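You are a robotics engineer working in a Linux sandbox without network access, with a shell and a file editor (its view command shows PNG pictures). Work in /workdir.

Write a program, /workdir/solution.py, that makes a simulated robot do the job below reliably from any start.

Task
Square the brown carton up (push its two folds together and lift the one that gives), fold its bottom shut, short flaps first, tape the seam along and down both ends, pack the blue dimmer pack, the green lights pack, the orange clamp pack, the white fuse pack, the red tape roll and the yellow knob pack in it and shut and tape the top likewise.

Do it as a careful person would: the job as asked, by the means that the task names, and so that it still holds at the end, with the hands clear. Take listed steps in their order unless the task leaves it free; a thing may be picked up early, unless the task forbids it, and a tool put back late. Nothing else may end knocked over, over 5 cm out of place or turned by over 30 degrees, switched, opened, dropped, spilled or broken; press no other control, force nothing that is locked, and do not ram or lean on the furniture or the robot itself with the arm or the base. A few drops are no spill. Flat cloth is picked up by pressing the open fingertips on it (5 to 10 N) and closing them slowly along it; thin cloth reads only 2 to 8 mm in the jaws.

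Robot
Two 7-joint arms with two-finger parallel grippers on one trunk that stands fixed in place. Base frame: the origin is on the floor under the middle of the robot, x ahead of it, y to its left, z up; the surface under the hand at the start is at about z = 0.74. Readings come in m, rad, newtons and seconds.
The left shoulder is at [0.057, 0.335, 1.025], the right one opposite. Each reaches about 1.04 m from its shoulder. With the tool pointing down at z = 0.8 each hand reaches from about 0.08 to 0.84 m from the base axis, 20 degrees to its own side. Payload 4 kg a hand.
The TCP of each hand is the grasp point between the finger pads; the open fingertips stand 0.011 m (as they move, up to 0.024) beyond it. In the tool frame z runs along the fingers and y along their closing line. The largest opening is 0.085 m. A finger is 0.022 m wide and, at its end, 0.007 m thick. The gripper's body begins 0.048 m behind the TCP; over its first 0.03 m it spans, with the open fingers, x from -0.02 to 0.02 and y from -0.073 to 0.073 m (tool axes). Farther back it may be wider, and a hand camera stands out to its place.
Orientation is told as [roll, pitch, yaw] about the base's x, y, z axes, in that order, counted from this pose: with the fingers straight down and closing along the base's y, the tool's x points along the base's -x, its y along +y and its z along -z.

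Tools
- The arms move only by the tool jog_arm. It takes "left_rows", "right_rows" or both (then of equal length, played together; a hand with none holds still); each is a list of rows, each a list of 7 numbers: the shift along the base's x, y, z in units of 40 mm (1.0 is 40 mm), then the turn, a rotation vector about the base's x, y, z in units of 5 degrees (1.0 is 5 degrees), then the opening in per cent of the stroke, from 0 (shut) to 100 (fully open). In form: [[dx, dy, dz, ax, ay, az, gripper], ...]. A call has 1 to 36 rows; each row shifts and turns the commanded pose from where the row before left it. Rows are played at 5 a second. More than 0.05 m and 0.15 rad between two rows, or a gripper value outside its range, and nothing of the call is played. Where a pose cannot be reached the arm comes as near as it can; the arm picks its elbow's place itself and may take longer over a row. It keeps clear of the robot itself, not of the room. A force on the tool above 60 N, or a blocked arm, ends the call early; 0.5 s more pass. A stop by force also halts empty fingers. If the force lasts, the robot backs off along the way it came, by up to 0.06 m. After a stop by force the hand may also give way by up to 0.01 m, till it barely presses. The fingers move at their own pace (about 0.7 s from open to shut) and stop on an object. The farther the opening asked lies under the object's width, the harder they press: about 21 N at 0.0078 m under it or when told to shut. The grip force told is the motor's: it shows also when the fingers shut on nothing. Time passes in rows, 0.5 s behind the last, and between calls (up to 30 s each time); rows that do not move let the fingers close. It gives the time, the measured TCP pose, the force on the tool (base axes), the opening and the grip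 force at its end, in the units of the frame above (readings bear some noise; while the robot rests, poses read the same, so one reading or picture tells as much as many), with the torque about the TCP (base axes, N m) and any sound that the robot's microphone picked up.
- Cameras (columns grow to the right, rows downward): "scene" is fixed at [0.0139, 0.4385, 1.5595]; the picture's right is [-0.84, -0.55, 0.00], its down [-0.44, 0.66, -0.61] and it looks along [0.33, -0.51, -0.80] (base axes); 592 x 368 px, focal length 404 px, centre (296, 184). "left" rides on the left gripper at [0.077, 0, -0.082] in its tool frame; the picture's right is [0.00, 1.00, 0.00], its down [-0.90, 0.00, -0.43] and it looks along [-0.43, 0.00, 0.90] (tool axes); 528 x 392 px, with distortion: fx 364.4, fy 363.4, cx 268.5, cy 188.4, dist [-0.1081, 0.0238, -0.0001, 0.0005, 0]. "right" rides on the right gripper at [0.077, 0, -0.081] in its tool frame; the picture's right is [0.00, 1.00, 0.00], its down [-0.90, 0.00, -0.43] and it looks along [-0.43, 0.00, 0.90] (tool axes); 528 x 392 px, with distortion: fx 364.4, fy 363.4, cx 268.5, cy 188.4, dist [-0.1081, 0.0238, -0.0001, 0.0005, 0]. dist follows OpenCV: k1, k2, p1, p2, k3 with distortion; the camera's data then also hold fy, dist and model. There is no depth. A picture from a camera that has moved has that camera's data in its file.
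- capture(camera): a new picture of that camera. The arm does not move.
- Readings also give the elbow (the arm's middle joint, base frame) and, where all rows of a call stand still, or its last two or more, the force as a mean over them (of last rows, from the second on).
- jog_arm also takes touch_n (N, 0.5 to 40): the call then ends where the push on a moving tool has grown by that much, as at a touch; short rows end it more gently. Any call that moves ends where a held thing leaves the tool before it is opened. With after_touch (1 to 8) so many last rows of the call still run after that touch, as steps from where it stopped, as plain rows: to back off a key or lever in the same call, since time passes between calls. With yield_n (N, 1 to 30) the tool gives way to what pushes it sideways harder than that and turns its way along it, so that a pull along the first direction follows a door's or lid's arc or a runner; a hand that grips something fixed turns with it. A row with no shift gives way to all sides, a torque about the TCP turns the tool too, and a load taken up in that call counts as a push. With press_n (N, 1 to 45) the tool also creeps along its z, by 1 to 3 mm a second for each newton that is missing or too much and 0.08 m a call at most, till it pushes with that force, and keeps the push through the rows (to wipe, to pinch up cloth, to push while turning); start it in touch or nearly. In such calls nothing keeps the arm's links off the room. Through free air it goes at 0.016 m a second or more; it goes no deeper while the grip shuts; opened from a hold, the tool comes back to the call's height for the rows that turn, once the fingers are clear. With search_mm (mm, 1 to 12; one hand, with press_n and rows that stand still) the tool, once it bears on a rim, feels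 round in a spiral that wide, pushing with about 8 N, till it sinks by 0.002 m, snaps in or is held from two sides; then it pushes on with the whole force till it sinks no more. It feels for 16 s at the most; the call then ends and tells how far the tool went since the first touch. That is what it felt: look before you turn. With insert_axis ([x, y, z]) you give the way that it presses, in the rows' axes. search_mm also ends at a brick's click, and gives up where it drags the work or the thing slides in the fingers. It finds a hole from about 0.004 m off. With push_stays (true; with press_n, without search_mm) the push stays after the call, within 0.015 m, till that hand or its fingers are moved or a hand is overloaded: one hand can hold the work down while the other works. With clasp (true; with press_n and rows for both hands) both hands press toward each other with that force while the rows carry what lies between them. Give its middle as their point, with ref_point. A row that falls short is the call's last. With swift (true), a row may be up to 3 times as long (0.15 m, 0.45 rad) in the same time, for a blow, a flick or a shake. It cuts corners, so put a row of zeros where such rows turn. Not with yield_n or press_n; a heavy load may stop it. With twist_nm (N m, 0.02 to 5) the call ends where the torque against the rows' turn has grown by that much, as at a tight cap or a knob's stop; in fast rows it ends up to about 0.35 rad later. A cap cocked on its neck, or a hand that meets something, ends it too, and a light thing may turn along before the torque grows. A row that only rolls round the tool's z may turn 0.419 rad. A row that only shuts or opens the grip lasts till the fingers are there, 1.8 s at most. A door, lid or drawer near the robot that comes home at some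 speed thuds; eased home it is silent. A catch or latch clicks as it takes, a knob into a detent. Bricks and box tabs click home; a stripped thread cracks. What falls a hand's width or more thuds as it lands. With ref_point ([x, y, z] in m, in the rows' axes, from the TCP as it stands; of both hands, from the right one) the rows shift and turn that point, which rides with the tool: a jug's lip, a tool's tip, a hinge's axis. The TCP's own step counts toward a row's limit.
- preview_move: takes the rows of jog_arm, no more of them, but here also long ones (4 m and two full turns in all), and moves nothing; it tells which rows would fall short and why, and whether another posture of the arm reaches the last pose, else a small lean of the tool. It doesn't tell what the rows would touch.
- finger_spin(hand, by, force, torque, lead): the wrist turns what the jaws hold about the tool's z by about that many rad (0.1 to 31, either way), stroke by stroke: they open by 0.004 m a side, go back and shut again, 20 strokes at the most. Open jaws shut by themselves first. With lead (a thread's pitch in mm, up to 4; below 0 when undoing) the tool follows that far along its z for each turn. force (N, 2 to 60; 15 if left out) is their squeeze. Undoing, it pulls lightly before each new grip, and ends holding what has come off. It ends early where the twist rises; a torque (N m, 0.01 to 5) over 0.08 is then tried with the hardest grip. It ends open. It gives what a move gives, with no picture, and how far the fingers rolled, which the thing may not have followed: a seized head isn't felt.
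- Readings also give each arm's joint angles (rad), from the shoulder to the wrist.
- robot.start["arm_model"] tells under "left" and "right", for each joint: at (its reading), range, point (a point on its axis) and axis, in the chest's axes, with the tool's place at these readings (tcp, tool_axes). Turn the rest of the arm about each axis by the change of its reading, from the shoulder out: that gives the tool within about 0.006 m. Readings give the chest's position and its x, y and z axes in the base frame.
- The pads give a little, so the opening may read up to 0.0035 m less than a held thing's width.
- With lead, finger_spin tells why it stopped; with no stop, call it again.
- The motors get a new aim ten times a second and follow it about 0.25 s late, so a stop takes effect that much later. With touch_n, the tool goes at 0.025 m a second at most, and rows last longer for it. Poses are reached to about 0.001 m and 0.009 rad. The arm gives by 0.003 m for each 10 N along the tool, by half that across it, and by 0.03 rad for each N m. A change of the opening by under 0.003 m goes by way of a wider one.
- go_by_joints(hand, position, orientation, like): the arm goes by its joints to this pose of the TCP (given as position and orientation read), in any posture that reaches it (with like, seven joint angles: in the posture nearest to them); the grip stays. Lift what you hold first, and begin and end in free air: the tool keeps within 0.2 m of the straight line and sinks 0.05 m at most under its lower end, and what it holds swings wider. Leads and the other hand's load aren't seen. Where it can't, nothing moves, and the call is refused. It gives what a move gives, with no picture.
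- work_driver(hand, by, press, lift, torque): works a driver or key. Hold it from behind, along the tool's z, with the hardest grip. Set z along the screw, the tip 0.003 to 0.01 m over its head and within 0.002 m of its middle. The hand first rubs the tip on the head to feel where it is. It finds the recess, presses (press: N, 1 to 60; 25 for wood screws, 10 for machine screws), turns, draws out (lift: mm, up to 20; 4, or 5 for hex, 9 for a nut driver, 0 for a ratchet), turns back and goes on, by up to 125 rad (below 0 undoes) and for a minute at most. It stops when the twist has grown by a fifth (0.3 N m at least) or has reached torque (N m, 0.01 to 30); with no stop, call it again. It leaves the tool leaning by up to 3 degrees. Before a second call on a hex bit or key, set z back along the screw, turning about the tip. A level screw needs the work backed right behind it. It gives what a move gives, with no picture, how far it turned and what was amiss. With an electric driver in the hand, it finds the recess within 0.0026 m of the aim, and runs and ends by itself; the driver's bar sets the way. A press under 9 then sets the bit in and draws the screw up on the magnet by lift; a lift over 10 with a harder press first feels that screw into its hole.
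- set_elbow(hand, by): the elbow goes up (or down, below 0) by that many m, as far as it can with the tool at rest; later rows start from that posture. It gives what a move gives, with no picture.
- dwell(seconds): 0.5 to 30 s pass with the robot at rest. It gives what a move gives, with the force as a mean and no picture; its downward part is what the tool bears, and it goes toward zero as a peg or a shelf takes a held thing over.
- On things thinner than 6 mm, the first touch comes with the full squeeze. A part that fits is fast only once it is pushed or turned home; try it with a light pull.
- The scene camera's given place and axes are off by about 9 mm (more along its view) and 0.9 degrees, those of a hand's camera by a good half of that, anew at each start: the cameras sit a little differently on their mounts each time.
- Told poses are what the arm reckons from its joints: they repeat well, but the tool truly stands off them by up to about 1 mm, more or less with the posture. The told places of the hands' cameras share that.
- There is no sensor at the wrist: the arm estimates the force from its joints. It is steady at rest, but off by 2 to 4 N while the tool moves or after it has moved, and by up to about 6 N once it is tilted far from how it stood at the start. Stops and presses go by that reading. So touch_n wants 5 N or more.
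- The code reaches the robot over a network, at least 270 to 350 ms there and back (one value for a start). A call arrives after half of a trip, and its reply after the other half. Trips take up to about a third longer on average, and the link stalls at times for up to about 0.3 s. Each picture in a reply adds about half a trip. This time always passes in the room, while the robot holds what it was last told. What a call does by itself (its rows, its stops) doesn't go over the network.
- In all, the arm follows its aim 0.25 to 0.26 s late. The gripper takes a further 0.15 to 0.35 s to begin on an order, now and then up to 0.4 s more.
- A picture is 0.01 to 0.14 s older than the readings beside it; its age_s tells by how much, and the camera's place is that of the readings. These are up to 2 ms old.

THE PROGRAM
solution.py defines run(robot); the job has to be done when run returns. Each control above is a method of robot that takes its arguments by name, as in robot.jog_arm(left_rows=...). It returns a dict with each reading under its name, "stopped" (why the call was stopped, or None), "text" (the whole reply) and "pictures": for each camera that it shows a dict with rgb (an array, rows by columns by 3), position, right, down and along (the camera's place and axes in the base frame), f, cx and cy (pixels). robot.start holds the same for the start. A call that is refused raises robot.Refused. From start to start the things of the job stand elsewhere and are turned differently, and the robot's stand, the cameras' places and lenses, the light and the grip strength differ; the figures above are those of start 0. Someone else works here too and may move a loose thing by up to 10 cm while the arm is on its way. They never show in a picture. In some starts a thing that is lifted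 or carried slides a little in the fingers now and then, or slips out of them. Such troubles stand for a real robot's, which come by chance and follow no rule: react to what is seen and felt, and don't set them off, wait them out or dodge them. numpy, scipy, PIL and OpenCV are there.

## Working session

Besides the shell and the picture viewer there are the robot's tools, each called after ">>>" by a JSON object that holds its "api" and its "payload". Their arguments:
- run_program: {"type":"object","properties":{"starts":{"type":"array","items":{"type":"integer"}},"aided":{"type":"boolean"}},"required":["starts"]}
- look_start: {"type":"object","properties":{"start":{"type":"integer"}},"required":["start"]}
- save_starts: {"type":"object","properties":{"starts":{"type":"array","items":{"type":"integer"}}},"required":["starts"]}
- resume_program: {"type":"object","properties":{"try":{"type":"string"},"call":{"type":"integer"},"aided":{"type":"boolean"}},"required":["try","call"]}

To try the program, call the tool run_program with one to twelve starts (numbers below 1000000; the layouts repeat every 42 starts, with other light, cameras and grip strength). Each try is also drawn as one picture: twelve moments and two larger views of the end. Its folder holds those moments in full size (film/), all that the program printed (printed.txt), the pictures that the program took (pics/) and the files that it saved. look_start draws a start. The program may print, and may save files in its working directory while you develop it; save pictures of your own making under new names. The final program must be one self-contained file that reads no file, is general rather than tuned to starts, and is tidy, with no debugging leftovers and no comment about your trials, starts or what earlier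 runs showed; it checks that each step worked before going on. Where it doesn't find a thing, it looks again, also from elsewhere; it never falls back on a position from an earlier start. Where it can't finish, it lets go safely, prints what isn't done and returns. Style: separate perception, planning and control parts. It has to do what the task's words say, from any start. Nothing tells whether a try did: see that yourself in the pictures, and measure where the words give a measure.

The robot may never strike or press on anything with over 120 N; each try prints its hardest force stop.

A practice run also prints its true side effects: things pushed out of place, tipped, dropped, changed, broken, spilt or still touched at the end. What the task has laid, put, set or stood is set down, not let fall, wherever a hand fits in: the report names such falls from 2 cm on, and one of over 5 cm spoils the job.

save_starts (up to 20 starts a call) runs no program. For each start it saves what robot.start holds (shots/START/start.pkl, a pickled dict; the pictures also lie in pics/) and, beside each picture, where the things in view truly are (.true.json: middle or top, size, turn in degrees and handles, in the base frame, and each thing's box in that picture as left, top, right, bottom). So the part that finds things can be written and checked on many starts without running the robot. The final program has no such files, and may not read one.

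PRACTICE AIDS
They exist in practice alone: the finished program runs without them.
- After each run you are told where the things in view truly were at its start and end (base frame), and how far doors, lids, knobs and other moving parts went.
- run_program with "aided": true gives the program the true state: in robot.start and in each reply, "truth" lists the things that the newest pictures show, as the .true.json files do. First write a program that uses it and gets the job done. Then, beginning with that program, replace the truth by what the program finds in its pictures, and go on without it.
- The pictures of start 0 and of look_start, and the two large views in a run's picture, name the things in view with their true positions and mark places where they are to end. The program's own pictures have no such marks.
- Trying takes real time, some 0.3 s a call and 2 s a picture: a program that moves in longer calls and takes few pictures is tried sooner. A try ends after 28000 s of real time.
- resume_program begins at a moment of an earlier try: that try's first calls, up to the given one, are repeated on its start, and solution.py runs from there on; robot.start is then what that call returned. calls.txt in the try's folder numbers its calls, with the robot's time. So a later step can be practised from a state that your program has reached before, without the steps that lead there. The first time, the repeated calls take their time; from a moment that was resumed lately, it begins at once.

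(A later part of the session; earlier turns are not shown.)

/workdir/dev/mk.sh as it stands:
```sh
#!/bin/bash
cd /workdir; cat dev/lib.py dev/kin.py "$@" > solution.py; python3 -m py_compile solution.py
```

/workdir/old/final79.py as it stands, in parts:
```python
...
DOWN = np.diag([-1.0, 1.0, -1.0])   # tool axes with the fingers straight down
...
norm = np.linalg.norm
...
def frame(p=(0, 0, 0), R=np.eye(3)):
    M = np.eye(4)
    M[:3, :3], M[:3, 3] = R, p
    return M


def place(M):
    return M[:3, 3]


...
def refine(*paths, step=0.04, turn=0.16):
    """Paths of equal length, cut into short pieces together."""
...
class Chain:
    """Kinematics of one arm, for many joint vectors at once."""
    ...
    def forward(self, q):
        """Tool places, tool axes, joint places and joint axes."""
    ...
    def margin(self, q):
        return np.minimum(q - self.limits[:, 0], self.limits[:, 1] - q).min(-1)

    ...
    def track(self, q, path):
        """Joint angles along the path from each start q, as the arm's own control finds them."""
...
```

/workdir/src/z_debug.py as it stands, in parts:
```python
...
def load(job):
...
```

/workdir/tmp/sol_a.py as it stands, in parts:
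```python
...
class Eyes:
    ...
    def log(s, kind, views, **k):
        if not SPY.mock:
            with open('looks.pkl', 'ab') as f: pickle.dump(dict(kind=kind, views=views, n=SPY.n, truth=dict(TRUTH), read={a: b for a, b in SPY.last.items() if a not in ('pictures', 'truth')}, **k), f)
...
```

```bash
cd /workdir && ls runs/076_start115 runs/055_start73; cat src/z_debug.py; cat dev/log.py; cat mk.sh; cat dev/layouts.py | head -40; ls tmp/w | head
```

```text
runs/055_start73:
calls.txt
ck_0.pkl
ck_1.pkl
ck_2.pkl
ck_3.pkl
ck_4.pkl
ck_5.pkl
film
film.png
flaws.pkl
log.txt
looks.pkl
out.txt
pics
printed.txt
solution.py

runs/076_start115:
calls.txt
ck_0.pkl
ck_1.pkl
ck_10.pkl
ck_11.pkl
ck_12.pkl
ck_13.pkl
ck_14.pkl
ck_15.pkl
ck_16.pkl
ck_17.pkl
ck_18.pkl
ck_2.pkl
ck_3.pkl
ck_4.pkl
ck_5.pkl
ck_6.pkl
ck_7.pkl
ck_8.pkl
ck_9.pkl
film
film.png
log.txt
looks.pkl
out.txt
pics
printed.txt
solution.py

# ---------------------------------------------------------------- debugging (not in the final program)
import sys, traceback, pickle, time, os
np.set_printoptions(precision=4, suppress=True, linewidth=170)
TRUTH = {}; T0 = time.time()
class Spy:
    def __init__(s, robot):
        s.r = robot; s.n = 0; s.known = set(); s.mock = type(robot).__name__ == 'Mock'; s.start = dict(robot.start); s.Refused = robot.Refused; s.last = s.start
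        if 'arm_model' not in s.start:
            s.start['arm_model'] = pickle.load(open('/workdir/shots/19/start.pkl', 'rb'))['arm_model']
        s.note(robot.start)
    def note(s, r):
        for t in r.get('truth') or []: TRUTH[t['name']] = dict(t, at=s.n)
    def __getattr__(s, name):
        def f(**k):
            try: r = getattr(s.r, name)(**k)
            except s.Refused as e:
                s.n += 1; say('REFUSED', name, e, {a: np.round(b, 2) for a, b in k.items() if a in ('like', 'position')}, np.round(s.last[k.get('hand', 'left') + '_joint angles'], 2)); raise
            s.n += 1; s.note(r)
            if 'left_position' in r:
                s.last = r
                if not s.mock:
                    with open('log.txt', 'a') as fh: fh.write(repr((s.n, name, k, {a: b for a, b in r.items() if a not in ('text', 'pictures', 'truth')})) + '\n')
                extra = [l for l in r['text'].split('\n') if not l.startswith(('t:', 'left_', 'right_', 'chest', 'left joints', 'right joints', 'hardest', 'stops so', 'heard: rip', 'right hand out of reach, approached as far as the arm can: row 1'))]
                if (extra or r['stopped']) and not (len(extra) == 1 and 'left the tool' in extra[0] and k.get('left_rows', [[0]])[0][-1] in (0, 100)): print(f'  [{s.n}] TEXT', [e[:150] for e in extra] or r['stopped'])
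            return r
        return f
SPY = None
def say(*a): print(f"[{SPY.n} {SPY.last['t']:.0f}s]", *a)
def flaps(): return ' '.join(f"{''.join(w[0] for w in n.split()[2:])}={x['now']:.0f}" for n, x in sorted(TRUTH.items()) if n.startswith('brown') and 'now' in x and abs(x['now']) > 2.5 and n.split()[2:] not in (['back', 'wall'], ['right', 'wall']))
def report(arms, tag=''):
    if SPY.mock: return
    def state(h):
        e = (place(arms.pose(h)) - place(arms.aim[h])) * 1000
        return f"{h[0].upper()} F{arms.force(h).round(0)} e{e.round(0)} w{arms.width(h)*1000:.1f}"
    say(tag, state('left'), state('right'))
def save(i, job):
    if SPY.mock: return
    arms = job.arms; arms.play()
    pickle.dump(dict(n=SPY.n, step=i, aim=arms.aim, opening=arms.opening, load=arms.load, room=job.room.__dict__, truth=TRUTH, poses=job.poses, carton=state_name(job.carton), 
                     flaws={h: tuple(f) for h, f in job.flaws.items()}, shape=job.shape, holding=arms.holding, disorder=job.disorder, spot=job.spot, homes=job.homes), open(f'ck_{i}.pkl', 'wb'))
def load(job):
    def when(f): return float([l for l in open(os.path.dirname(f) + '/calls.txt') if l.split()[0] == str(pickle.load(open(f, 'rb'))['n'])][0].split()[1])
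    f = min(open('/workdir/resume.txt').read().split(), key=lambda f: abs(when(f) - SPY.start['t'])); print(f, SPY.start['t'])
    d = pickle.load(open(f, 'rb')); arms = job.arms
    SPY.n = d['n']; arms.aim, arms.opening, arms.load = d['aim'], d['opening'], d['load']
    job.room.__dict__.update(d['room']); job.poses = d['poses']; job.carton = globals()[d['carton']]; job.flaws, job.shape, arms.holding = {h: Flaws(*d['flaws'][h]) if 'flaws' in d else Flaws(d['mounts'][h], (0.2, 0.11)) for h in HANDS}, d['shape'], d['holding']
    job.homes = d.get('homes', dict(job.poses)); job.disorder = d.get('disorder', False); job.spot = d.get('spot', job.poses.get('carton'))
    if os.path.exists('/workdir/hook.txt'): exec(open('/workdir/hook.txt').read())
    for k, v in d['truth'].items(): TRUTH.setdefault(k, v)
    return d['step']
def main(robot):
    job = Job(robot); JOB.append(job); first = load(job) if robot.start['t'] > 1 else 0
    last = int(open('/workdir/last.txt').read()) if os.path.exists('/workdir/last.txt') else 99
    for i, (name, step) in list(enumerate(job.steps()))[first:last + 1]:
        save(i, job); say('STEP', i, name, 'call', SPY.n, 'cpu %.0f real %.0f' % (time.process_time(), time.time() - T0))
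        try: job.do(name, step)
        except Trouble as e:
            if not os.path.exists('/workdir/cheat.txt'): raise
            say('SKIPPED', e); job.give_up(); job.loan = None
    say('DONE')
def run(robot):
    global SPY
    out = sys.stdout
    if type(robot).__name__ != 'Mock': sys.stdout = open('out.txt', 'w', buffering=1)
    SPY = Spy(robot)
    try: main(SPY)
    except Exception: say('FAILED', traceback.format_exc()[-700:] if not isinstance(sys.exc_info()[1], Trouble) else (sys.exc_info()[1], [f.name for f in traceback.extract_tb(sys.exc_info()[2])][2:]))
    sys.stdout = out
_check = Arms.check_hold
Arms.check_hold = lambda self: None if SPY.mock else _check(self)
def why(pl, hand, path, load, touches):
    ch = pl.chains[hand]; path, = refine(path)
    span = norm([apply(M, (0, 0, -0.3095)) - ch.shoulder for M in path], axis=1)
    s = f'{hand} span {span.min():.2f}-{span.max():.2f}'
    q = ch.postures(path[0])
    if not len(q): return s + ' no posture'
    c, miss = ch.track(q, path); cost, b = pl.rate(hand, c, load, touches); cost += BARRED * (miss > LOST); i = cost.argmin(); b = b[i]
    hg = pl.room.gap(b[:, HAND], touches); mg = np.minimum(c[i] - ch.limits[:, 0], ch.limits[:, 1] - c[i])
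    return s + ' cost %.1f arm %.3f hand %.3f@%s own %.3f margin %.2f@%s jump %.2f miss %.3f n %d/%d' % (cost[i], pl.room.gap(b[:, 2:ARM.stop]).min(), hg.min(), tuple(map(int, np.unravel_index(hg.argmin(), hg.shape))), ball_gap(b[:, :len(UPPER_ARM)], b[:, HAND]).min(), mg.min(), tuple(map(int, np.unravel_index(mg.argmin(), mg.shape))), np.abs(np.diff(c[i], axis=0)).max() if len(path) > 1 else 0, miss[i], (cost < 100).sum(), len(path))
_choose = Planner.choose
def _spy_choose(self, arms, ways, touches):
    t = time.time(); best = _choose(self, arms, ways, touches)
    caller = [f.name for f in traceback.extract_stack() if f.name not in ('approach', '_spy_choose', 'reach_for', '<lambda>')][-2:]
    if best[0] > float(os.environ.get('SHOW', 2.5)) * len(ways) and not (best[1] is None and caller[-1] in ('take', 'check_tape', 'look_at')): say('  plan', *caller, '%.1fs' % (time.time() - t), 'cost %.1f' % best[0], [(h[0], '%.1f' % p.cost, [w is p.way for w in ways[h]].index(True), len(p.lead), len(p.postures)) for h, p in best[1] or ()])
    for h, p in best[1] or ():
        if os.environ.get('CARRY') and len(arms.load[h]):
            c = p.lead_balls[:, -4, :3] - (self.room.front_x, self.room.wall_y, TABLE_Z)
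            say('  CARRY', caller[0], len(p.lead), len(p.postures), 'min x %.2f max x %.2f min y %.2f max z %.2f len %.2f' % (c[:, 0].min(), c[:, 0].max(), c[:, 1].min(), c[:, 2].max(), norm(np.diff(c, axis=0), axis=1).sum()), c[0].round(2), c[-1].round(2))
    if best[1] is None and os.environ.get('WHY'):
        for h in ways:
            for i, w in enumerate(ways[h][:30]): print('     ', i, why(self, h, w.path, arms.load[h], touches))
    return best
Planner.choose = _spy_choose
_rate = Planner.rate
def _spy_rate(self, hand, course, load, touches=None):
    cost, b = _rate(self, hand, course, load, touches)
    if os.environ.get('LEAD') and touches is None:
        ch = self.chains[hand]; i = cost.argmin(); hg = self.room.gap(b[i][:, HAND]); ag = self.room.gap(b[i][:, 2:ARM.stop]); own = ball_gap(b[i][:, :len(UPPER_ARM)], b[i][:, HAND])
        print('      lead', hand, len(course), 'cost %.1f arm %.3f@%s hand %.3f@%s own %.3f@%d margin %.2f jump %.2f' % (cost[i], ag.min(), np.unravel_index(ag.argmin(), ag.shape)[0], hg.min(), tuple(map(int, np.unravel_index(hg.argmin(), hg.shape))), own.min(), own.argmin(), ch.margin(course[i]).min(), np.abs(np.diff(course[i], axis=0)).max()))
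    return cost, b
Planner.rate = _spy_rate
_easiest = Job.easiest
def _spy_easiest(self, thing, spots, costs, count=1):
    t = time.time(); best = _easiest(self, thing, spots, costs, count); p = best[0]
    say('  spot', traceback.extract_stack()[-2].name, '%.1fs' % (time.time() - t), place(p)[:2].round(3), '%.0f' % yaw_of(p), '%.1f' % self.clearance(thing, p), np.round(list(costs(p)), 1))
    return best
Job.easiest = _spy_easiest
import sys,glob,numpy as np
from numpy import array,float64
d=sorted(glob.glob('runs/*'))[-1] if len(sys.argv)<4 else sys.argv[3]
a,b=int(sys.argv[1]),int(sys.argv[2])
for l in open(d+'/log.txt'):
    n,name,k,r=eval(l)
    if a<=n<=b:
        print(n,name,r['t'],r['stopped'])
        for h in ('left','right'): print('  ',h,r[h+'_position'],r[h+'_orientation'],'F',r[h+'_ft_force'],'w',r[h+'_width'],r[h+'_grasp_force'],'q',r[h+'_joint angles'])
        for x in r:
            if 'sound' in x or 'heard' in x: print('  ',x,r[x])
        for t in r.get('truth') or []:
            if 'gun' in t['name']: print('  ',t)
#!/bin/bash
# builds the development solution
cd /workdir; cat src/[a-d]_*.py src/e[0-9]_*.py src/f_steps.py dev/stub.py src/z_debug.py $1 > solution.py; python3 -m py_compile solution.py
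"""Start truth of every layout, from whatever runs have shown; the rest nominal."""
import json,glob,pickle,numpy as np
def things(n):
    T={}
    for f in glob.glob(f'/workdir/runs/*_start*/looks.pkl'):
        if int(f.split('start')[1].split('/')[0])%42==n%42:
            d=pickle.load(open(f,'rb'))
            if d['kind']=='bench': T.update(d['truth'])
    for f in glob.glob(f'/workdir/runs/034_start{n}/truth.json'): T.update(json.load(open(f)))
    for f in glob.glob(f'/workdir/shots/{n%42}/pics/*.true.json'): T.update({t['name']:t for t in json.load(open(f))['things']})
    if 'carton leaflet' in T: d=np.array(T['carton leaflet']['centre'][:2])-(0.66,-0.195)
    else: d=np.array(T['goods board']['centre'][:2])-(0.39,0.14) if n not in (3,33) else {3:(0.1,-0.15),33:(0.05,-0.1)}[n]
    d=np.round(np.array(d)/0.05)*0.05
    for name,c,yaw in (('carton leaflet',(0.66,-0.195,0.873),-90),('goods board',(0.39,0.14,0.745),-90),('brown carton',(0.37,-0.125,0.742),-90),('blue tape gun',(0.41,-0.525,0.769),0),('white fuse pack',(0.39,0.086,0.762),-90),('red tape roll',(0.292,0.192,0.76),0),('yellow knob pack',(0.292,0.086,0.765),0)):
        T.setdefault(name,dict(name=name,centre=[c[0]+d[0],c[1]+d[1],c[2]],yaw=yaw,tilt=0))
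    return list(T.values())
log.txt
```

```bash
cd /workdir && cut -c1-220 runs/076_start115/out.txt | grep -n -E "STEP|spot|half|along|plan|TEXT" | head -70
cat > tmp/elb.py <<'E'
import sys,glob,pickle,os,numpy as np
from numpy import array,float64
S={}; exec(open('/workdir/old/final79.py').read(),S)
st=pickle.load(open('/workdir/shots/283/start.pkl','rb'))
rows=[]
for d in sorted(glob.glob('/workdir/runs/07[246]_start*')):
    cks=sorted(glob.glob(d+'/ck_*.pkl'))
    if not os.path.exists(d+'/ck_5.pkl'): continue
    room=pickle.load(open(d+'/ck_5.pkl','rb'))['room']
    L=[eval(l) for l in open(d+'/log.txt')]
    best=min(L,key=lambda x:x[3]['right_elbow'][1])
    s=f"{d[-12:]} wall {room['wall_y']:.3f} front {room['front_x']:.3f} min elbow gap {best[3]['right_elbow'][1]-room['wall_y']:.3f} @{best[0]} {best[1]} |"
    for i,(n,name,k,r) in enumerate(L):
        if name=='set_elbow': s+=f" [{n} by {k['by']:.3f} y {L[i-1][3]['right_elbow'][1]-room['wall_y']:.3f}>{r['right_elbow'][1]-room['wall_y']:.3f}>{L[i+1][3]['right_elbow'][1]-room['wall_y']:.3f}]"
    print(s)
E
python3 tmp/elb.py
```

```text
1:[0 0s] STEP 0 find the things call 0 cpu 0 real 0
18:[24 49s] STEP 1 square the carton up call 24 cpu 21 real 118
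20:[26 74s]   spot lay_ready 0.3s [ 0.35  -0.111] 0 0.0 [0.6 0. ]
21:[26 74s]   plan push_folds lay_ready 5.7s cost 100.0 []
22:[26 74s]   plan push_folds lay_ready 2.1s cost 12.3 [('l', '12.3', 3, 1, 0)]
25:[35 98s]   spot lay_ready 0.1s [ 0.348 -0.104] -0 0.0 [0. 0.]
29:  [43] TEXT ['stopped in row 2 (left hand): the held thing left the tool; the commanded pose is now the measured one']
30:  [45] TEXT ['stopped in row 13 (right hand): the held thing left the tool; the commanded pose is now the measured one']
34:[50 147s] STEP 2 stand it bottom up call 50 cpu 38 real 327
35:[50 147s]   spot station 20.8s [ 0.4   -0.071] 50 0.2 [1.7 0.  0.  0.  0.  0. ]
36:[50 147s]   spot stand_up 16.8s [ 0.32  -0.146] 85 0.0 [0.7 0.2]
43:[71 230s] STEP 3 fold the short bottom flaps call 71 cpu 77 real 542
49:[92 300s] STEP 4 fold the long bottom flaps call 92 cpu 89 real 663
51:[103 339s] STEP 5 tape the bottom call 103 cpu 95 real 732
59:[123 391s] half L F[ 2.  0. 20.] e[ 1. -1. 10.] w72.0 R F[1. 1. 4.] e[-1. -1.  3.] w22.1
60:  [124] TEXT ['stopped in row 3 (left hand): the held thing left the tool; the commanded pose is now the measured one']
61:[127 403s] along L F[ 1. -2.  1.] e[-0. -0. -1.] w69.4 R F[1. 1. 6.] e[1. 0. 2.] w22.1
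67:  [134] TEXT ['heard: snap']
69:  [135] TEXT ['stopped in row 10 (left hand): the held thing left the tool; the commanded pose is now the measured one']
76:[151 461s] STEP 6 put the tape gun aside call 151 cpu 103 real 1023
77:[151 461s] STEP 7 turn the carton over call 151 cpu 103 real 1023
78:[151 461s]   spot turn_over 12.2s [ 0.38  -0.071] -5 0.0 [0.2 0.4]
79:[151 461s]   plan turn_over carry 2.8s cost 100.0 []
80:[151 461s]   plan turn_over carry 3.1s cost 10.3 [('l', '4.7', 0, 0, 1), ('r', '5.7', 1, 0, 1)]
81:[151 461s]   plan turn_over carry 3.1s cost 9.8 [('l', '7.2', 0, 0, 1), ('r', '2.5', 1, 0, 1)]
84:  [164] TEXT ['stopped in row 3 (left hand): the held thing left the tool; the commanded pose is now the measured one']
87:[167 518s]   spot station 15.9s [ 0.34  -0.096] 70 0.0 [0.  0.2 0.  0.  0.  0.2 0. ]
88:[169 540s]   plan turn_over swing_to 1.3s cost 2.5 [('r', '1.7', 4, 4, 0)]
93:[187 591s] STEP 8 pack the blue dimmer pack call 187 cpu 143 real 1292
97:[198 622s] STEP 9 pack the green lights pack call 198 cpu 144 real 1349
101:[209 650s] STEP 10 pack the orange clamp pack call 209 cpu 146 real 1401
108:[227 710s] STEP 11 pack the white fuse pack call 227 cpu 158 real 1515
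112:[238 735s] STEP 12 pack the red tape roll call 238 cpu 160 real 1553
116:[249 762s] STEP 13 pack the yellow knob pack call 249 cpu 162 real 1597
120:[260 789s] STEP 14 fold the short top flaps call 260 cpu 165 real 1651
124:[271 823s] STEP 15 fold the long top flaps call 271 cpu 172 real 1724
128:[286 871s] STEP 16 tape the top call 286 cpu 177 real 1821
137:[309 926s] half L F[-1.  0. 16.] e[ 1. -2.  8.] w72.0 R F[2. 4. 4.] e[0. 1. 2.] w22.1
138:  [310] TEXT ['stopped in row 3 (left hand): the held thing left the tool; the commanded pose is now the measured one']
139:[313 939s] along L F[-0. -1.  1.] e[-0.  1. -1.] w70.1 R F[2. 3. 5.] e[-0.  0.  2.] w22.1
145:  [320] TEXT ['heard: snap']
147:  [321] TEXT ['stopped in row 10 (left hand): the held thing left the tool; the commanded pose is now the measured one']
154:[334 992s] STEP 17 put the tape gun back call 334 cpu 185 real 2092
155:[334 992s] STEP 18 take the hands away call 334 cpu 185 real 2092
072_start100 wall -0.774 front 0.200 min elbow gap 0.102 @134 jog_arm | [121 by 0.048 y 0.303>0.342>0.149] [305 by 0.038 y 0.119>0.152>0.153]
072_start101 wall -0.826 front 0.200 min elbow gap 0.122 @134 jog_arm |
072_start102 wall -0.724 front 0.250 min elbow gap 0.094 @46 jog_arm | [118 by 0.018 y 0.304>0.323>0.190] [328 by 0.043 y 0.258>0.306>0.123] [330 by 0.026 y 0.123>0.160>0.160]
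072_start104 wall -0.822 front 0.300 min elbow gap 0.170 @45 jog_arm |
072_start105 wall -0.774 front 0.200 min elbow gap 0.041 @118 jog_arm | [117 by 0.122 y 0.269>0.273>0.041]
/072_start96 wall -0.724 front 0.350 min elbow gap 0.107 @119 jog_arm | [112 by 0.022 y 0.271>0.289>0.122] [114 by 0.035 y 0.122>0.132>0.132] [306 by 0.040 y 0.242>0.290>0.146] [308 by 0.020 y 0.146>0.172>0.171]
/072_start97 wall -0.724 front 0.200 min elbow gap 0.122 @53 jog_arm | [125 by 0.018 y 0.308>0.332>0.173] [302 by 0.040 y 0.287>0.335>0.141] [304 by 0.019 y 0.141>0.179>0.179]
/072_start98 wall -0.774 front 0.202 min elbow gap 0.127 @125 jog_arm | [303 by 0.022 y 0.298>0.322>0.136] [305 by 0.032 y 0.136>0.172>0.172]
/072_start99 wall -0.770 front 0.300 min elbow gap 0.111 @33 jog_arm | [110 by 0.022 y 0.296>0.317>0.161]
074_start106 wall -0.874 front 0.202 min elbow gap 0.127 @138 jog_arm |
074_start108 wall -0.822 front 0.200 min elbow gap 0.131 @37 jog_arm |
074_start109 wall -0.726 front 0.200 min elbow gap 0.101 @138 jog_arm | [137 by 0.023 y 0.284>0.305>0.101] [139 by 0.037 y 0.101>0.143>0.187] [140 by 0.025 y 0.143>0.187>0.187] [322 by 0.039 y 0.287>0.335>0.139] [324 by 0.019 y 0.139>0.143>0.143]
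074_start110 wall -0.674 front 0.300 min elbow gap 0.126 @294 jog_arm | [117 by 0.035 y 0.263>0.304>0.173] [293 by 0.036 y 0.255>0.294>0.126] [295 by 0.023 y 0.126>0.184>0.184]
074_start111 wall -0.824 front 0.250 min elbow gap 0.104 @128 jog_arm |
074_start112 wall -0.772 front 0.200 min elbow gap 0.120 @124 jog_arm | [117 by 0.023 y 0.269>0.291>0.143] [315 by 0.019 y 0.298>0.326>0.149]
074_start113 wall -0.776 front 0.298 min elbow gap 0.126 @121 jog_arm | [120 by 0.025 y 0.323>0.341>0.126] [122 by 0.047 y 0.126>0.170>0.170] [343 by 0.040 y 0.131>0.167>0.167]
074_start147 wall -0.774 front 0.198 min elbow gap 0.098 @376 jog_arm | [119 by 0.022 y 0.313>0.334>0.161] [312 by 0.025 y 0.290>0.315>0.114] [314 by 0.040 y 0.114>0.150>0.151] [366 by 0.025 y 0.293>0.318>0.115] [368 by 0.040 y 0.115>0.117>0.117] [369 by 0.039 y 0.117>0.117>0.117] [370 by 0.039 y 0.117>0.117>0.117]
076_start115 wall -0.676 front 0.200 min elbow gap 0.092 @133 jog_arm | [126 by 0.019 y 0.292>0.311>0.118] [128 by 0.024 y 0.118>0.120>0.120] [312 by 0.032 y 0.317>0.367>0.144] [314 by 0.013 y 0.144>0.174>0.174]
076_start116 wall -0.774 front 0.202 min elbow gap 0.129 @128 jog_arm | [295 by 0.019 y 0.314>0.341>0.161]
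076_start117 wall -0.820 front 0.300 min elbow gap 0.118 @127 jog_arm |
076_start118 wall -0.768 front 0.252 min elbow gap 0.126 @55 jog_arm | [124 by -0.016 y 0.374>0.351>0.210] [308 by 0.021 y 0.314>0.339>0.133] [310 by 0.030 y 0.133>0.169>0.170]
076_start120 wall -0.724 front 0.250 min elbow gap 0.103 @154 jog_arm | [118 by 0.023 y 0.284>0.304>0.103] [120 by 0.040 y 0.103>0.107>0.156] [121 by 0.038 y 0.107>0.156>0.156]
076_start121 wall -0.874 front 0.252 min elbow gap 0.128 @138 jog_arm | [123 by -0.033 y 0.355>0.328>0.137] [302 by -0.023 y 0.267>0.245>0.245]
076_start122 wall -0.874 front 0.200 min elbow gap 0.131 @143 jog_arm | [118 by -0.033 y 0.367>0.341>0.135]
076_start123 wall -0.824 front 0.202 min elbow gap 0.108 @128 jog_arm |
076_start124 wall -0.724 front 0.250 min elbow gap 0.133 @110 jog_arm | [109 by 0.023 y 0.306>0.324>0.133] [111 by 0.031 y 0.133>0.178>0.178] [295 by 0.040 y 0.284>0.332>0.134] [297 by 0.022 y 0.134>0.172>0.172]
076_start125 wall -0.724 front 0.250 min elbow gap 0.103 @117 jog_arm | [116 by 0.023 y 0.286>0.305>0.103] [118 by 0.040 y 0.103>0.148>0.194] [119 by 0.028 y 0.148>0.194>0.194] [304 by 0.021 y 0.300>0.324>0.120] [306 by 0.025 y 0.120>0.159>0.159]
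```

```bash
cd /workdir && cat > tmp/elb2.py <<'E'
import sys,glob,pickle,os,numpy as np
from numpy import array,float64
np.set_printoptions(precision=3,suppress=True,linewidth=200)
S={}; exec(open('/workdir/old/final79.py').read(),S); globals().update({k:v for k,v in S.items() if not k.startswith('__')})
st=pickle.load(open('/workdir/shots/283/start.pkl','rb'))
ch=Chain(st['arm_model']['right'],np.array(st['chest position']))
def pose(r): return frame(r['right_position'],Rotation.from_euler('xyz',r['right_orientation']).as_matrix()@DOWN)
for d in sorted(glob.glob('/workdir/runs/07[246]_start*')):
    if not os.path.exists(d+'/ck_5.pkl'): continue
    room=pickle.load(open(d+'/ck_5.pkl','rb'))['room']
    L=[eval(l) for l in open(d+'/log.txt')]
    for i,(n,name,k,r) in enumerate(L):
        if name=='jog_arm' and 'right_rows' in k and 'left_rows' not in k and 0.019<r['right_width']<0.025:
            rows=np.array(k['right_rows'])
            tot=np.linalg.norm(rows[:,:3].sum(0))*0.04; ang=np.linalg.norm(rows[:,3:6].sum(0))*5
            if abs(ang-48)<1.5 and len(rows)>12:
                q=np.array(L[i-1][3]['right_joint angles']); M=pose(L[i-1][3]); path=[]
                for w in rows:
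                    M=frame(place(M)+w[:3]*0.04,Rotation.from_rotvec(np.radians(w[3:6])*5).as_matrix()@M[:3,:3]); path.append(M)
                c,miss=ch.track(q[None],path); el=ch.forward(c[0])[2][:,3]
                c2,_=ch.track(q[None],refine(np.array(path)[np.linspace(0,len(path)-1,5).astype(int)])[0]); e2=ch.forward(c2[0])[2][:,3]
                qa=np.array(r['right_joint angles'])
                print(d[-8:],n,len(rows),'dur %.1f'%(r['t']-L[i-1][3]['t']),'pred %.3f coarse %.3f real %.3f'%(el[-1,1]-room['wall_y'],e2[-1,1]-room['wall_y'],r['right_elbow'][1]-room['wall_y']),'z %.2f %.2f'%(el[-1,2],r['right_elbow'][2]),'q0',q.round(2),'q1',qa.round(2),'minq5 %.2f'%np.abs(c[0,:,5]).min(), 'mg %.2f'%ch.margin(c[0]).min())
print(ch.limits.T)
E
python3 tmp/elb2.py
```

```text
start100 122 32 dur 7.2 pred 0.153 coarse 0.155 real 0.149 z 1.33 1.32 q0 [-0.32  0.81 -0.88  1.03 -0.28  1.82 -1.23] q1 [-1.51  0.79 -1.19  1.93 -0.31  1.53  0.03] minq5 1.54 mg 0.22
start100 304 32 dur 7.3 pred 0.123 coarse 0.124 real 0.119 z 1.30 1.29 q0 [-0.4   0.82 -0.82  1.23 -0.27  1.68 -1.07] q1 [-1.5   0.9  -1.05  1.97 -0.19  1.46  0.13] minq5 1.45 mg 0.36
start101 118 32 dur 7.3 pred 0.144 coarse 0.148 real 0.140 z 1.25 1.25 q0 [-0.48  0.8  -1.09  1.2  -0.2   1.77 -1.25] q1 [-1.64  1.03 -1.47  1.9  -0.11  1.6  -0.23] minq5 1.58 mg 0.27
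start101 300 32 dur 7.2 pred 0.163 coarse 0.165 real 0.157 z 1.28 1.27 q0 [-0.53  0.79 -0.86  1.31 -0.22  1.71 -1.01] q1 [-1.59  0.95 -1.06  1.87 -0.09  1.6   0.13] minq5 1.56 mg 0.33
start102 119 32 dur 7.3 pred 0.188 coarse 0.187 real 0.190 z 1.39 1.39 q0 [-0.22  0.77 -0.74  1.03 -0.4   1.73 -1.25] q1 [-1.37  0.52 -0.93  2.11 -0.56  1.47  0.28] minq5 1.47 mg 0.31
start102 329 32 dur 7.2 pred 0.128 coarse 0.129 real 0.123 z 1.35 1.34 q0 [-0.27  0.81 -0.67  1.17 -0.39  1.63 -1.11] q1 [-1.35  0.73 -0.86  2.14 -0.43  1.3   0.32] minq5 1.30 mg 0.40
start105 118 32 dur 9.6 pred 0.025 coarse 0.025 real 0.041 z 1.05 1.11 q0 [-0.45  1.07 -1.57  1.07  0.18  1.77 -1.61] q1 [-1.32  1.38 -1.99  1.87  0.22  1.43 -1.12] minq5 1.44 mg 0.28
_start96 113 32 dur 7.2 pred 0.119 coarse 0.122 real 0.122 z 1.34 1.35 q0 [-0.32  0.84 -0.88  0.97 -0.3   1.71 -1.36] q1 [-1.59  0.72 -1.28  2.12 -0.47  1.26  0.  ] minq5 1.27 mg 0.33
_start96 307 32 dur 7.3 pred 0.145 coarse 0.145 real 0.146 z 1.36 1.36 q0 [-0.33  0.82 -0.61  1.12 -0.44  1.6  -1.14] q1 [-1.37  0.65 -0.78  2.22 -0.58  1.22  0.4 ] minq5 1.21 mg 0.32
_start97 126 32 dur 7.2 pred 0.177 coarse 0.176 real 0.173 z 1.38 1.38 q0 [-0.2   0.72 -0.73  1.13 -0.4   1.78 -1.15] q1 [-1.32  0.58 -0.88  2.   -0.42  1.62  0.31] minq5 1.63 mg 0.26
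_start97 303 32 dur 7.3 pred 0.142 coarse 0.142 real 0.141 z 1.35 1.35 q0 [-0.18  0.78 -0.59  1.19 -0.4   1.72 -0.99] q1 [-1.18  0.71 -0.68  2.01 -0.37  1.49  0.41] minq5 1.48 mg 0.32
_start98 120 32 dur 7.3 pred 0.154 coarse 0.156 real 0.148 z 1.33 1.32 q0 [-0.32  0.79 -0.88  1.08 -0.29  1.81 -1.21] q1 [-1.5   0.79 -1.19  1.92 -0.29  1.57  0.04] minq5 1.57 mg 0.23
_start98 304 32 dur 7.2 pred 0.134 coarse 0.135 real 0.136 z 1.31 1.31 q0 [-0.39  0.81 -0.78  1.24 -0.29  1.68 -1.05] q1 [-1.46  0.83 -0.94  1.98 -0.23  1.48  0.23] minq5 1.46 mg 0.36
_start99 111 32 dur 7.3 pred 0.161 coarse 0.164 real 0.161 z 1.34 1.34 q0 [-0.39  0.82 -0.9   1.03 -0.3   1.7  -1.33] q1 [-1.66  0.74 -1.3   2.11 -0.41  1.31 -0.01] minq5 1.32 mg 0.34
_start99 299 32 dur 7.3 pred 0.188 coarse 0.188 real 0.177 z 1.36 1.35 q0 [-0.39  0.8  -0.63  1.16 -0.42  1.6  -1.12] q1 [-1.47  0.69 -0.84  2.21 -0.51  1.23  0.36] minq5 1.25 mg 0.33
start106 121 32 dur 7.3 pred 0.196 coarse 0.199 real 0.192 z 1.23 1.22 q0 [-0.69  0.83 -1.16  1.19 -0.16  1.72 -1.33] q1 [-1.88  1.1  -1.59  1.98 -0.09  1.47 -0.38] minq5 1.46 mg 0.32
start106 300 32 dur 7.2 pred 0.191 coarse 0.192 real 0.186 z 1.24 1.24 q0 [-0.67  0.8  -0.98  1.38 -0.17  1.7  -1.03] q1 [-1.73  1.06 -1.21  1.85  0.01  1.65  0.  ] minq5 1.58 mg 0.34
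start108 114 32 dur 7.2 pred 0.168 coarse 0.170 real 0.162 z 1.29 1.28 q0 [-0.47  0.79 -0.98  1.14 -0.24  1.82 -1.2 ] q1 [-1.64  0.92 -1.32  1.87 -0.18  1.63 -0.09] minq5 1.62 mg 0.22
start108 298 32 dur 7.4 pred 0.165 coarse 0.166 real 0.159 z 1.29 1.28 q0 [-0.47  0.82 -0.8   1.22 -0.25  1.75 -1.01] q1 [-1.52  0.92 -1.    1.85 -0.14  1.59  0.15] minq5 1.56 mg 0.29
start109 138 32 dur 7.3 pred 0.102 coarse 0.104 real 0.101 z 1.32 1.32 q0 [-0.28  0.82 -0.89  1.03 -0.28  1.8  -1.24] q1 [-1.48  0.79 -1.22  1.95 -0.31  1.51  0.  ] minq5 1.52 mg 0.24
start109 323 32 dur 7.3 pred 0.138 coarse 0.138 real 0.139 z 1.34 1.34 q0 [-0.18  0.79 -0.6   1.17 -0.39  1.72 -1.  ] q1 [-1.19  0.72 -0.72  2.   -0.36  1.48  0.39] minq5 1.48 mg 0.33
start110 118 32 dur 7.3 pred 0.174 coarse 0.171 real 0.173 z 1.41 1.41 q0 [-0.12  0.78 -0.64  0.97 -0.46  1.75 -1.25] q1 [-1.19  0.45 -0.77  2.13 -0.64  1.49  0.35] minq5 1.48 mg 0.29
start110 294 32 dur 7.2 pred 0.106 coarse 0.105 real 0.126 z 1.36 1.37 q0 [-0.14  0.83 -0.61  1.1  -0.44  1.6  -1.15] q1 [-1.12  0.61 -0.69  2.23 -0.63  1.24  0.47] minq5 1.19 mg 0.31
start111 123 32 dur 7.2 pred 0.118 coarse 0.121 real 0.114 z 1.21 1.21 q0 [-0.39  0.92 -1.15  0.99 -0.1   1.79 -1.38] q1 [-1.56  1.14 -1.61  1.92 -0.06  1.41 -0.46] minq5 1.41 mg 0.25
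start111 318 32 dur 7.2 pred 0.148 coarse 0.149 real 0.143 z 1.26 1.26 q0 [-0.42  0.87 -0.9   1.19 -0.21  1.7  -1.12] q1 [-1.51  1.   -1.16  1.93 -0.12  1.45 -0.  ] minq5 1.44 mg 0.34
start112 118 32 dur 7.2 pred 0.140 coarse 0.143 real 0.143 z 1.31 1.32 q0 [-0.52  0.77 -0.94  1.14 -0.27  1.8  -1.2 ] q1 [-1.69  0.82 -1.22  1.92 -0.25  1.6   0.02] minq5 1.59 mg 0.25
start112 316 32 dur 7.2 pred 0.156 coarse 0.156 real 0.149 z 1.33 1.32 q0 [-0.39  0.77 -0.66  1.24 -0.34  1.73 -0.96] q1 [-1.41  0.79 -0.8   1.92 -0.25  1.56  0.32] minq5 1.56 mg 0.31
start113 121 32 dur 7.4 pred 0.132 coarse 0.136 real 0.126 z 1.30 1.30 q0 [-0.31  0.88 -0.95  0.93 -0.24  1.76 -1.36] q1 [-1.57  0.88 -1.39  2.04 -0.32  1.28 -0.16] minq5 1.31 mg 0.28
start113 342 32 dur 7.3 pred 0.139 coarse 0.141 real 0.131 z 1.31 1.30 q0 [-0.45  0.85 -0.8   1.17 -0.31  1.58 -1.19] q1 [-1.62  0.86 -1.12  2.17 -0.33  1.16  0.1 ] minq5 1.17 mg 0.36
start147 120 32 dur 7.3 pred 0.158 coarse 0.160 real 0.161 z 1.33 1.34 q0 [-0.36  0.78 -0.88  1.1  -0.3   1.79 -1.21] q1 [-1.53  0.75 -1.15  1.95 -0.32  1.57  0.09] minq5 1.57 mg 0.25
start147 313 32 dur 7.2 pred 0.116 coarse 0.118 real 0.114 z 1.29 1.29 q0 [-0.41  0.82 -0.86  1.25 -0.24  1.67 -1.09] q1 [-1.51  0.92 -1.08  1.98 -0.17  1.44  0.11] minq5 1.43 mg 0.37
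start147 367 32 dur 7.2 pred 0.122 coarse 0.123 real 0.115 z 1.29 1.29 q0 [-0.4   0.82 -0.84  1.25 -0.26  1.67 -1.09] q1 [-1.52  0.91 -1.08  1.99 -0.17  1.44  0.11] minq5 1.44 mg 0.37
start115 127 32 dur 7.2 pred 0.120 coarse 0.120 real 0.118 z 1.38 1.37 q0 [-0.09  0.82 -0.78  0.97 -0.36  1.74 -1.3 ] q1 [-1.32  0.6  -1.09  2.11 -0.54  1.37  0.17] minq5 1.38 mg 0.31
start115 313 32 dur 7.2 pred 0.145 coarse 0.146 real 0.144 z 1.35 1.35 q0 [ 0.1   0.71 -0.47  1.28 -0.42  1.78 -0.83] q1 [-0.83  0.7  -0.5   1.9  -0.3   1.66  0.55] minq5 1.65 mg 0.26
start116 122 32 dur 7.3 pred 0.158 coarse 0.159 real 0.151 z 1.33 1.33 q0 [-0.3   0.81 -0.85  1.02 -0.29  1.85 -1.2 ] q1 [-1.46  0.79 -1.14  1.88 -0.3   1.59  0.05] minq5 1.60 mg 0.19
start116 296 32 dur 7.2 pred 0.164 coarse 0.164 real 0.161 z 1.33 1.33 q0 [-0.34  0.78 -0.65  1.23 -0.36  1.72 -0.97] q1 [-1.36  0.76 -0.77  1.96 -0.29  1.52  0.35] minq5 1.52 mg 0.33
start117 122 32 dur 7.3 pred 0.133 coarse 0.137 real 0.131 z 1.24 1.23 q0 [-0.52  0.87 -1.11  1.06 -0.15  1.77 -1.34] q1 [-1.72  1.06 -1.54  1.95 -0.12  1.43 -0.35] minq5 1.44 mg 0.27
start117 300 32 dur 7.2 pred 0.180 coarse 0.182 real 0.172 z 1.31 1.30 q0 [-0.51  0.86 -0.81  1.14 -0.3   1.57 -1.22] q1 [-1.68  0.88 -1.17  2.2  -0.34  1.09  0.06] minq5 1.10 mg 0.33
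start118 125 32 dur 7.3 pred 0.225 coarse 0.224 real 0.210 z 1.39 1.38 q0 [-0.28  0.78 -0.7   0.97 -0.4   1.81 -1.22] q1 [-1.42  0.59 -0.92  2.02 -0.5   1.52  0.24] minq5 1.55 mg 0.23
start118 309 32 dur 7.2 pred 0.137 coarse 0.138 real 0.133 z 1.31 1.31 q0 [-0.31  0.8  -0.73  1.21 -0.3   1.74 -1.  ] q1 [-1.35  0.84 -0.9   1.9  -0.22  1.55  0.26] minq5 1.54 mg 0.30
start120 119 32 dur 7.3 pred 0.102 coarse 0.106 real 0.103 z 1.33 1.33 q0 [-0.28  0.81 -0.92  1.04 -0.28  1.72 -1.32] q1 [-1.54  0.78 -1.31  2.08 -0.37  1.35 -0.02] minq5 1.36 mg 0.32
start120 299 32 dur 7.4 pred 0.194 coarse 0.193 real 0.186 z 1.38 1.38 q0 [-0.18  0.78 -0.43  1.13 -0.54  1.67 -1.04] q1 [-1.13  0.58 -0.52  2.19 -0.61  1.36  0.55] minq5 1.37 mg 0.35
start121 124 32 dur 7.3 pred 0.139 coarse 0.140 real 0.137 z 1.12 1.11 q0 [-0.65  0.96 -1.39  1.13  0.02  1.81 -1.43] q1 [-1.7   1.38 -1.82  1.84  0.11  1.62 -0.7 ] minq5 1.57 mg 0.24
start121 301 32 dur 7.3 pred 0.272 coarse 0.273 real 0.267 z 1.35 1.34 q0 [-0.51  0.74 -0.59  1.26 -0.38  1.73 -0.93] q1 [-1.52  0.73 -0.7   1.96 -0.29  1.57  0.41] minq5 1.56 mg 0.31
start122 119 32 dur 7.3 pred 0.138 coarse 0.139 real 0.135 z 1.12 1.11 q0 [-0.61  0.96 -1.38  1.14  0.02  1.81 -1.43] q1 [-1.67  1.38 -1.82  1.85  0.11  1.62 -0.7 ] minq5 1.58 mg 0.24
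start122 327 32 dur 7.2 pred 0.198 coarse 0.199 real 0.193 z 1.26 1.25 q0 [-0.66  0.78 -0.95  1.4  -0.19  1.7  -1.01] q1 [-1.72  1.02 -1.16  1.86 -0.01  1.65  0.05] minq5 1.59 mg 0.35
start123 115 32 dur 7.2 pred 0.147 coarse 0.150 real 0.144 z 1.24 1.23 q0 [-0.66  0.83 -1.13  1.18 -0.17  1.74 -1.31] q1 [-1.84  1.07 -1.55  1.95 -0.1   1.51 -0.33] minq5 1.49 mg 0.30
start124 110 32 dur 7.2 pred 0.132 coarse 0.133 real 0.133 z 1.35 1.35 q0 [-0.21  0.82 -0.84  0.98 -0.32  1.76 -1.3 ] q1 [-1.44  0.69 -1.17  2.06 -0.45  1.39  0.08] minq5 1.40 mg 0.29
start124 296 32 dur 7.2 pred 0.139 coarse 0.139 real 0.134 z 1.35 1.34 q0 [-0.18  0.83 -0.58  1.09 -0.4   1.74 -1.04] q1 [-1.19  0.73 -0.73  2.   -0.41  1.43  0.36] minq5 1.43 mg 0.31
start125 117 32 dur 7.2 pred 0.109 coarse 0.112 real 0.103 z 1.33 1.33 q0 [-0.27  0.81 -0.91  1.04 -0.29  1.73 -1.31] q1 [-1.54  0.78 -1.3   2.08 -0.37  1.36 -0.02] minq5 1.37 mg 0.31
start125 305 32 dur 7.3 pred 0.123 coarse 0.123 real 0.120 z 1.34 1.33 q0 [-0.21  0.85 -0.64  1.08 -0.37  1.72 -1.07] q1 [-1.25  0.76 -0.83  2.02 -0.39  1.39  0.3 ] minq5 1.40 mg 0.32
[[-3.054 -2.199 -3.054  0.035 -3.054 -2.042 -3.054]
 [ 3.054  2.199  3.054  2.531  3.054  2.042  3.054]]
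```

```bash
cd /workdir && grep -n "^class View" -A32 src/e1_pictures.py | head -60; grep -n "^def table_front" -A48 src/e*.py | cut -d- -f3- | head -70; grep -n "^def locate" src/e*.py; ls runs/079_start283/pics | grep png | head -24 | tr '\n' ' '; sed -n 1,30p runs/079_start283/calls.txt | tr '\n' ';'
```

```text
32:class View:
33-    """One picture without its distortion, the camera's pose, and which pixels the robot leaves clear."""
34-
35-    def __init__(self, picture, flaws):
36-        u, _, vt = np.linalg.svd(np.column_stack([picture[axis] for axis in ('right', 'down', 'along')]))
37-        self.told = frame(picture['position'], u @ vt)
38-        lens = np.array([(picture['f'], 0, picture['cx']), (0, picture.get('fy', picture['f']), picture['cy']), (0, 0, 1.0)])
39-        self.K = lens + MARGIN * np.outer((1, 1, 0), EZ)
40-        rows, columns = picture['rgb'].shape[:2]
41-        u, v = cv2.initUndistortRectifyMap(lens, np.array(picture.get('dist', np.zeros(5)), float), None, self.K,
42-                                           (columns + 2 * MARGIN, rows + 2 * MARGIN), cv2.CV_32F)
43-        self.rgb = cv2.remap(np.ascontiguousarray(picture['rgb']), u, v, cv2.INTER_CUBIC, borderMode=cv2.BORDER_REPLICATE)
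44-        self.clear = np.uint8((u > 2) & (u < columns - 3) & (v > 2) & (v < rows - 3))
45-        self.allow_for(flaws)
46-
47-    def allow_for(self, flaws):
48-        self.pose, self.white, self.maps = self.told @ flaws.mount, flaws.white, {}
49-
50-    def pixels(self, points):
51-        """Column, row and depth of points in the base frame."""
52-        u, v, depth = np.moveaxis(apply(inverse(self.pose), points) @ self.K.T, -1, 0)
53-        return u / np.maximum(depth, 0.005), v / np.maximum(depth, 0.005), depth
54-
55-    def hide_hull(self, corners):
56-        u, v, _ = self.pixels(corners)
57-        cv2.fillConvexPoly(self.clear, cv2.convexHull(np.int32(np.column_stack([u, v]))), 0)
58-
59-    def hide_balls(self, balls):
60-        for u, v, depth, radius in zip(*self.pixels(balls[:, :3]), balls[:, 3]):
61-            if depth > 2 * radius:
62-                cv2.circle(self.clear, (int(u), int(v)), int(1.1 * radius * self.K[0, 0] / depth), 0, -1)
63-
64-    def index(self, u, v):
src/e3_seeing.py:21:def table_front(views):
    return wood_border(views, np.arange(0.1, 0.58, 0.002), np.arange(-0.6, 0.4, 0.01)[:, None] * EY, EX)


def table_end(views, front):
    """Where the table meets the wall on the robot's right."""
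    return wood_border(views, np.arange(-0.98, -0.62, 0.002), np.arange(front + 0.02, front + 0.5, 0.005)[:, None] * EX, EY)


def likely(thing, fit, colour=0.4):
    """Whether enough of the model's edges and colour was found."""
    return fit.edges > (0.15 if thing.name == 'carton' else 0.25) and fit.colour > colour and fit.seen > 0.25


def locate(thing, views, near, reach, turn):
    """Find a thing within `reach` (along x and y) and `turn` of a pose; a good may stand on its board or on the table."""
    shares = [view.at(view.clear, apply(near, thing.middle + 0.7 * (thing.corners - thing.middle))).mean() for view in views]
    fitter, shape = Fitter(thing, [view for view, share in zip(views, shares) if share >= 0.3 * max(shares)]), usual_shape(thing)
    flat = isinstance(thing, Good) and near[2, 2] > 0.9999
    levels = [stand(*place(near)[:2], yaw_of(near), thing, TABLE_Z + z) for z in (BOARD, 0)] if flat else [near]
    fit = max((fitter.finish(fitter.best_pose(level, shape, reach, turn), shape) for level in levels), key=fitter.worth)
    if not likely(thing, fit):
        return None
    return fitter.with_leaning_flaps(fit) if isinstance(thing, Carton) and not thing.long else fit


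def moved_by(thing, views, pose, shape):
    """How far, by views from close by, a thing seems to be from a pose."""
    fitter = Fitter(thing, [view.halved() for view in views] if thing.name == 'carton' else views)
    fit = fitter.finish(fitter.best_pose(pose, shape, (0.11, 0.11), 15, favour=0.03), shape, passes=())
    return distance_of(thing, fit.pose, pose) if likely(thing, fit) else np.inf


def lies_at(good, view, pose):
    """Whether a good is seen at about this pose, in the carton's shade."""
    fitter = Fitter(good, [view])
    fit = fitter.finish(fitter.best_pose(pose, (), (0.035, 0.035), 30), ())
    return fit.seen > 0.6 and fit.colour > 0.15 and fit.edges + fitter.colour_weight * fit.colour > 0.48


def taped(view, box, path):
    """At which points of a path round the carton the tape is seen: it is redder than the card beside it, or shines."""
    def excess(image):
        values = view.at(image, points)
        return np.median(values[:, 4:], 1) - np.median(values[:, :4], 1)

    points = apply(box, np.asarray(path)[:, None] + vec(-0.05, -0.04, 0.04, 0.05, -0.01, 0, 0.01)[:, None] * EY)
    redder, brighter = excess(view.chroma()[0]), excess(cv2.blur(np.log(view.rgb[..., 0] + 6.0), (3, 3)))
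    return (redder + 1.5 * np.maximum(brighter, 0) > 0.13) & view.at(view.clear, points).all(1)
src/e3_seeing.py:35:def locate(thing, views, near, reach, turn):
src/e3_seeing.py:83:def locate_fallen(thing, views, spot, reach):
000_left.png 000_right.png 000_scene.png 006_left.png 007_right.png 010_left.png 011_right.png 013_right.png 016_left.png 017_right.png 019_left.png 020_right.png 023_left.png 024_right.png 029_left.png 030_right.png 032_left.png 038_left.png 039_right.png 042_left.png 044_left.png 045_right.png 051_left.png 056_left.png 1 3.1 s jog_arm;2 5.8 s go_by_joints;3 8.5 s go_by_joints;4 9.5 s jog_arm;5 9.8 s capture;6 10.3 s capture;7 16.6 s jog_arm;8 16.9 s capture;9 17.4 s capture;10 20.6 s jog_arm;11 20.9 s capture;12 24.4 s jog_arm;13 24.7 s capture;14 25.2 s capture;15 28.5 s jog_arm;16 28.8 s capture;17 29.3 s capture;18 32.8 s jog_arm;19 33.1 s capture;20 33.6 s capture;21 42.5 s jog_arm;22 50.5 s jog_arm;23 50.8 s capture;24 51.3 s capture;25 54.0 s jog_arm;26 54.5 s capture;27 60.0 s jog_arm;28 64.3 s go_by_joints;29 65.5 s jog_arm;30 66.4 s capture;
```

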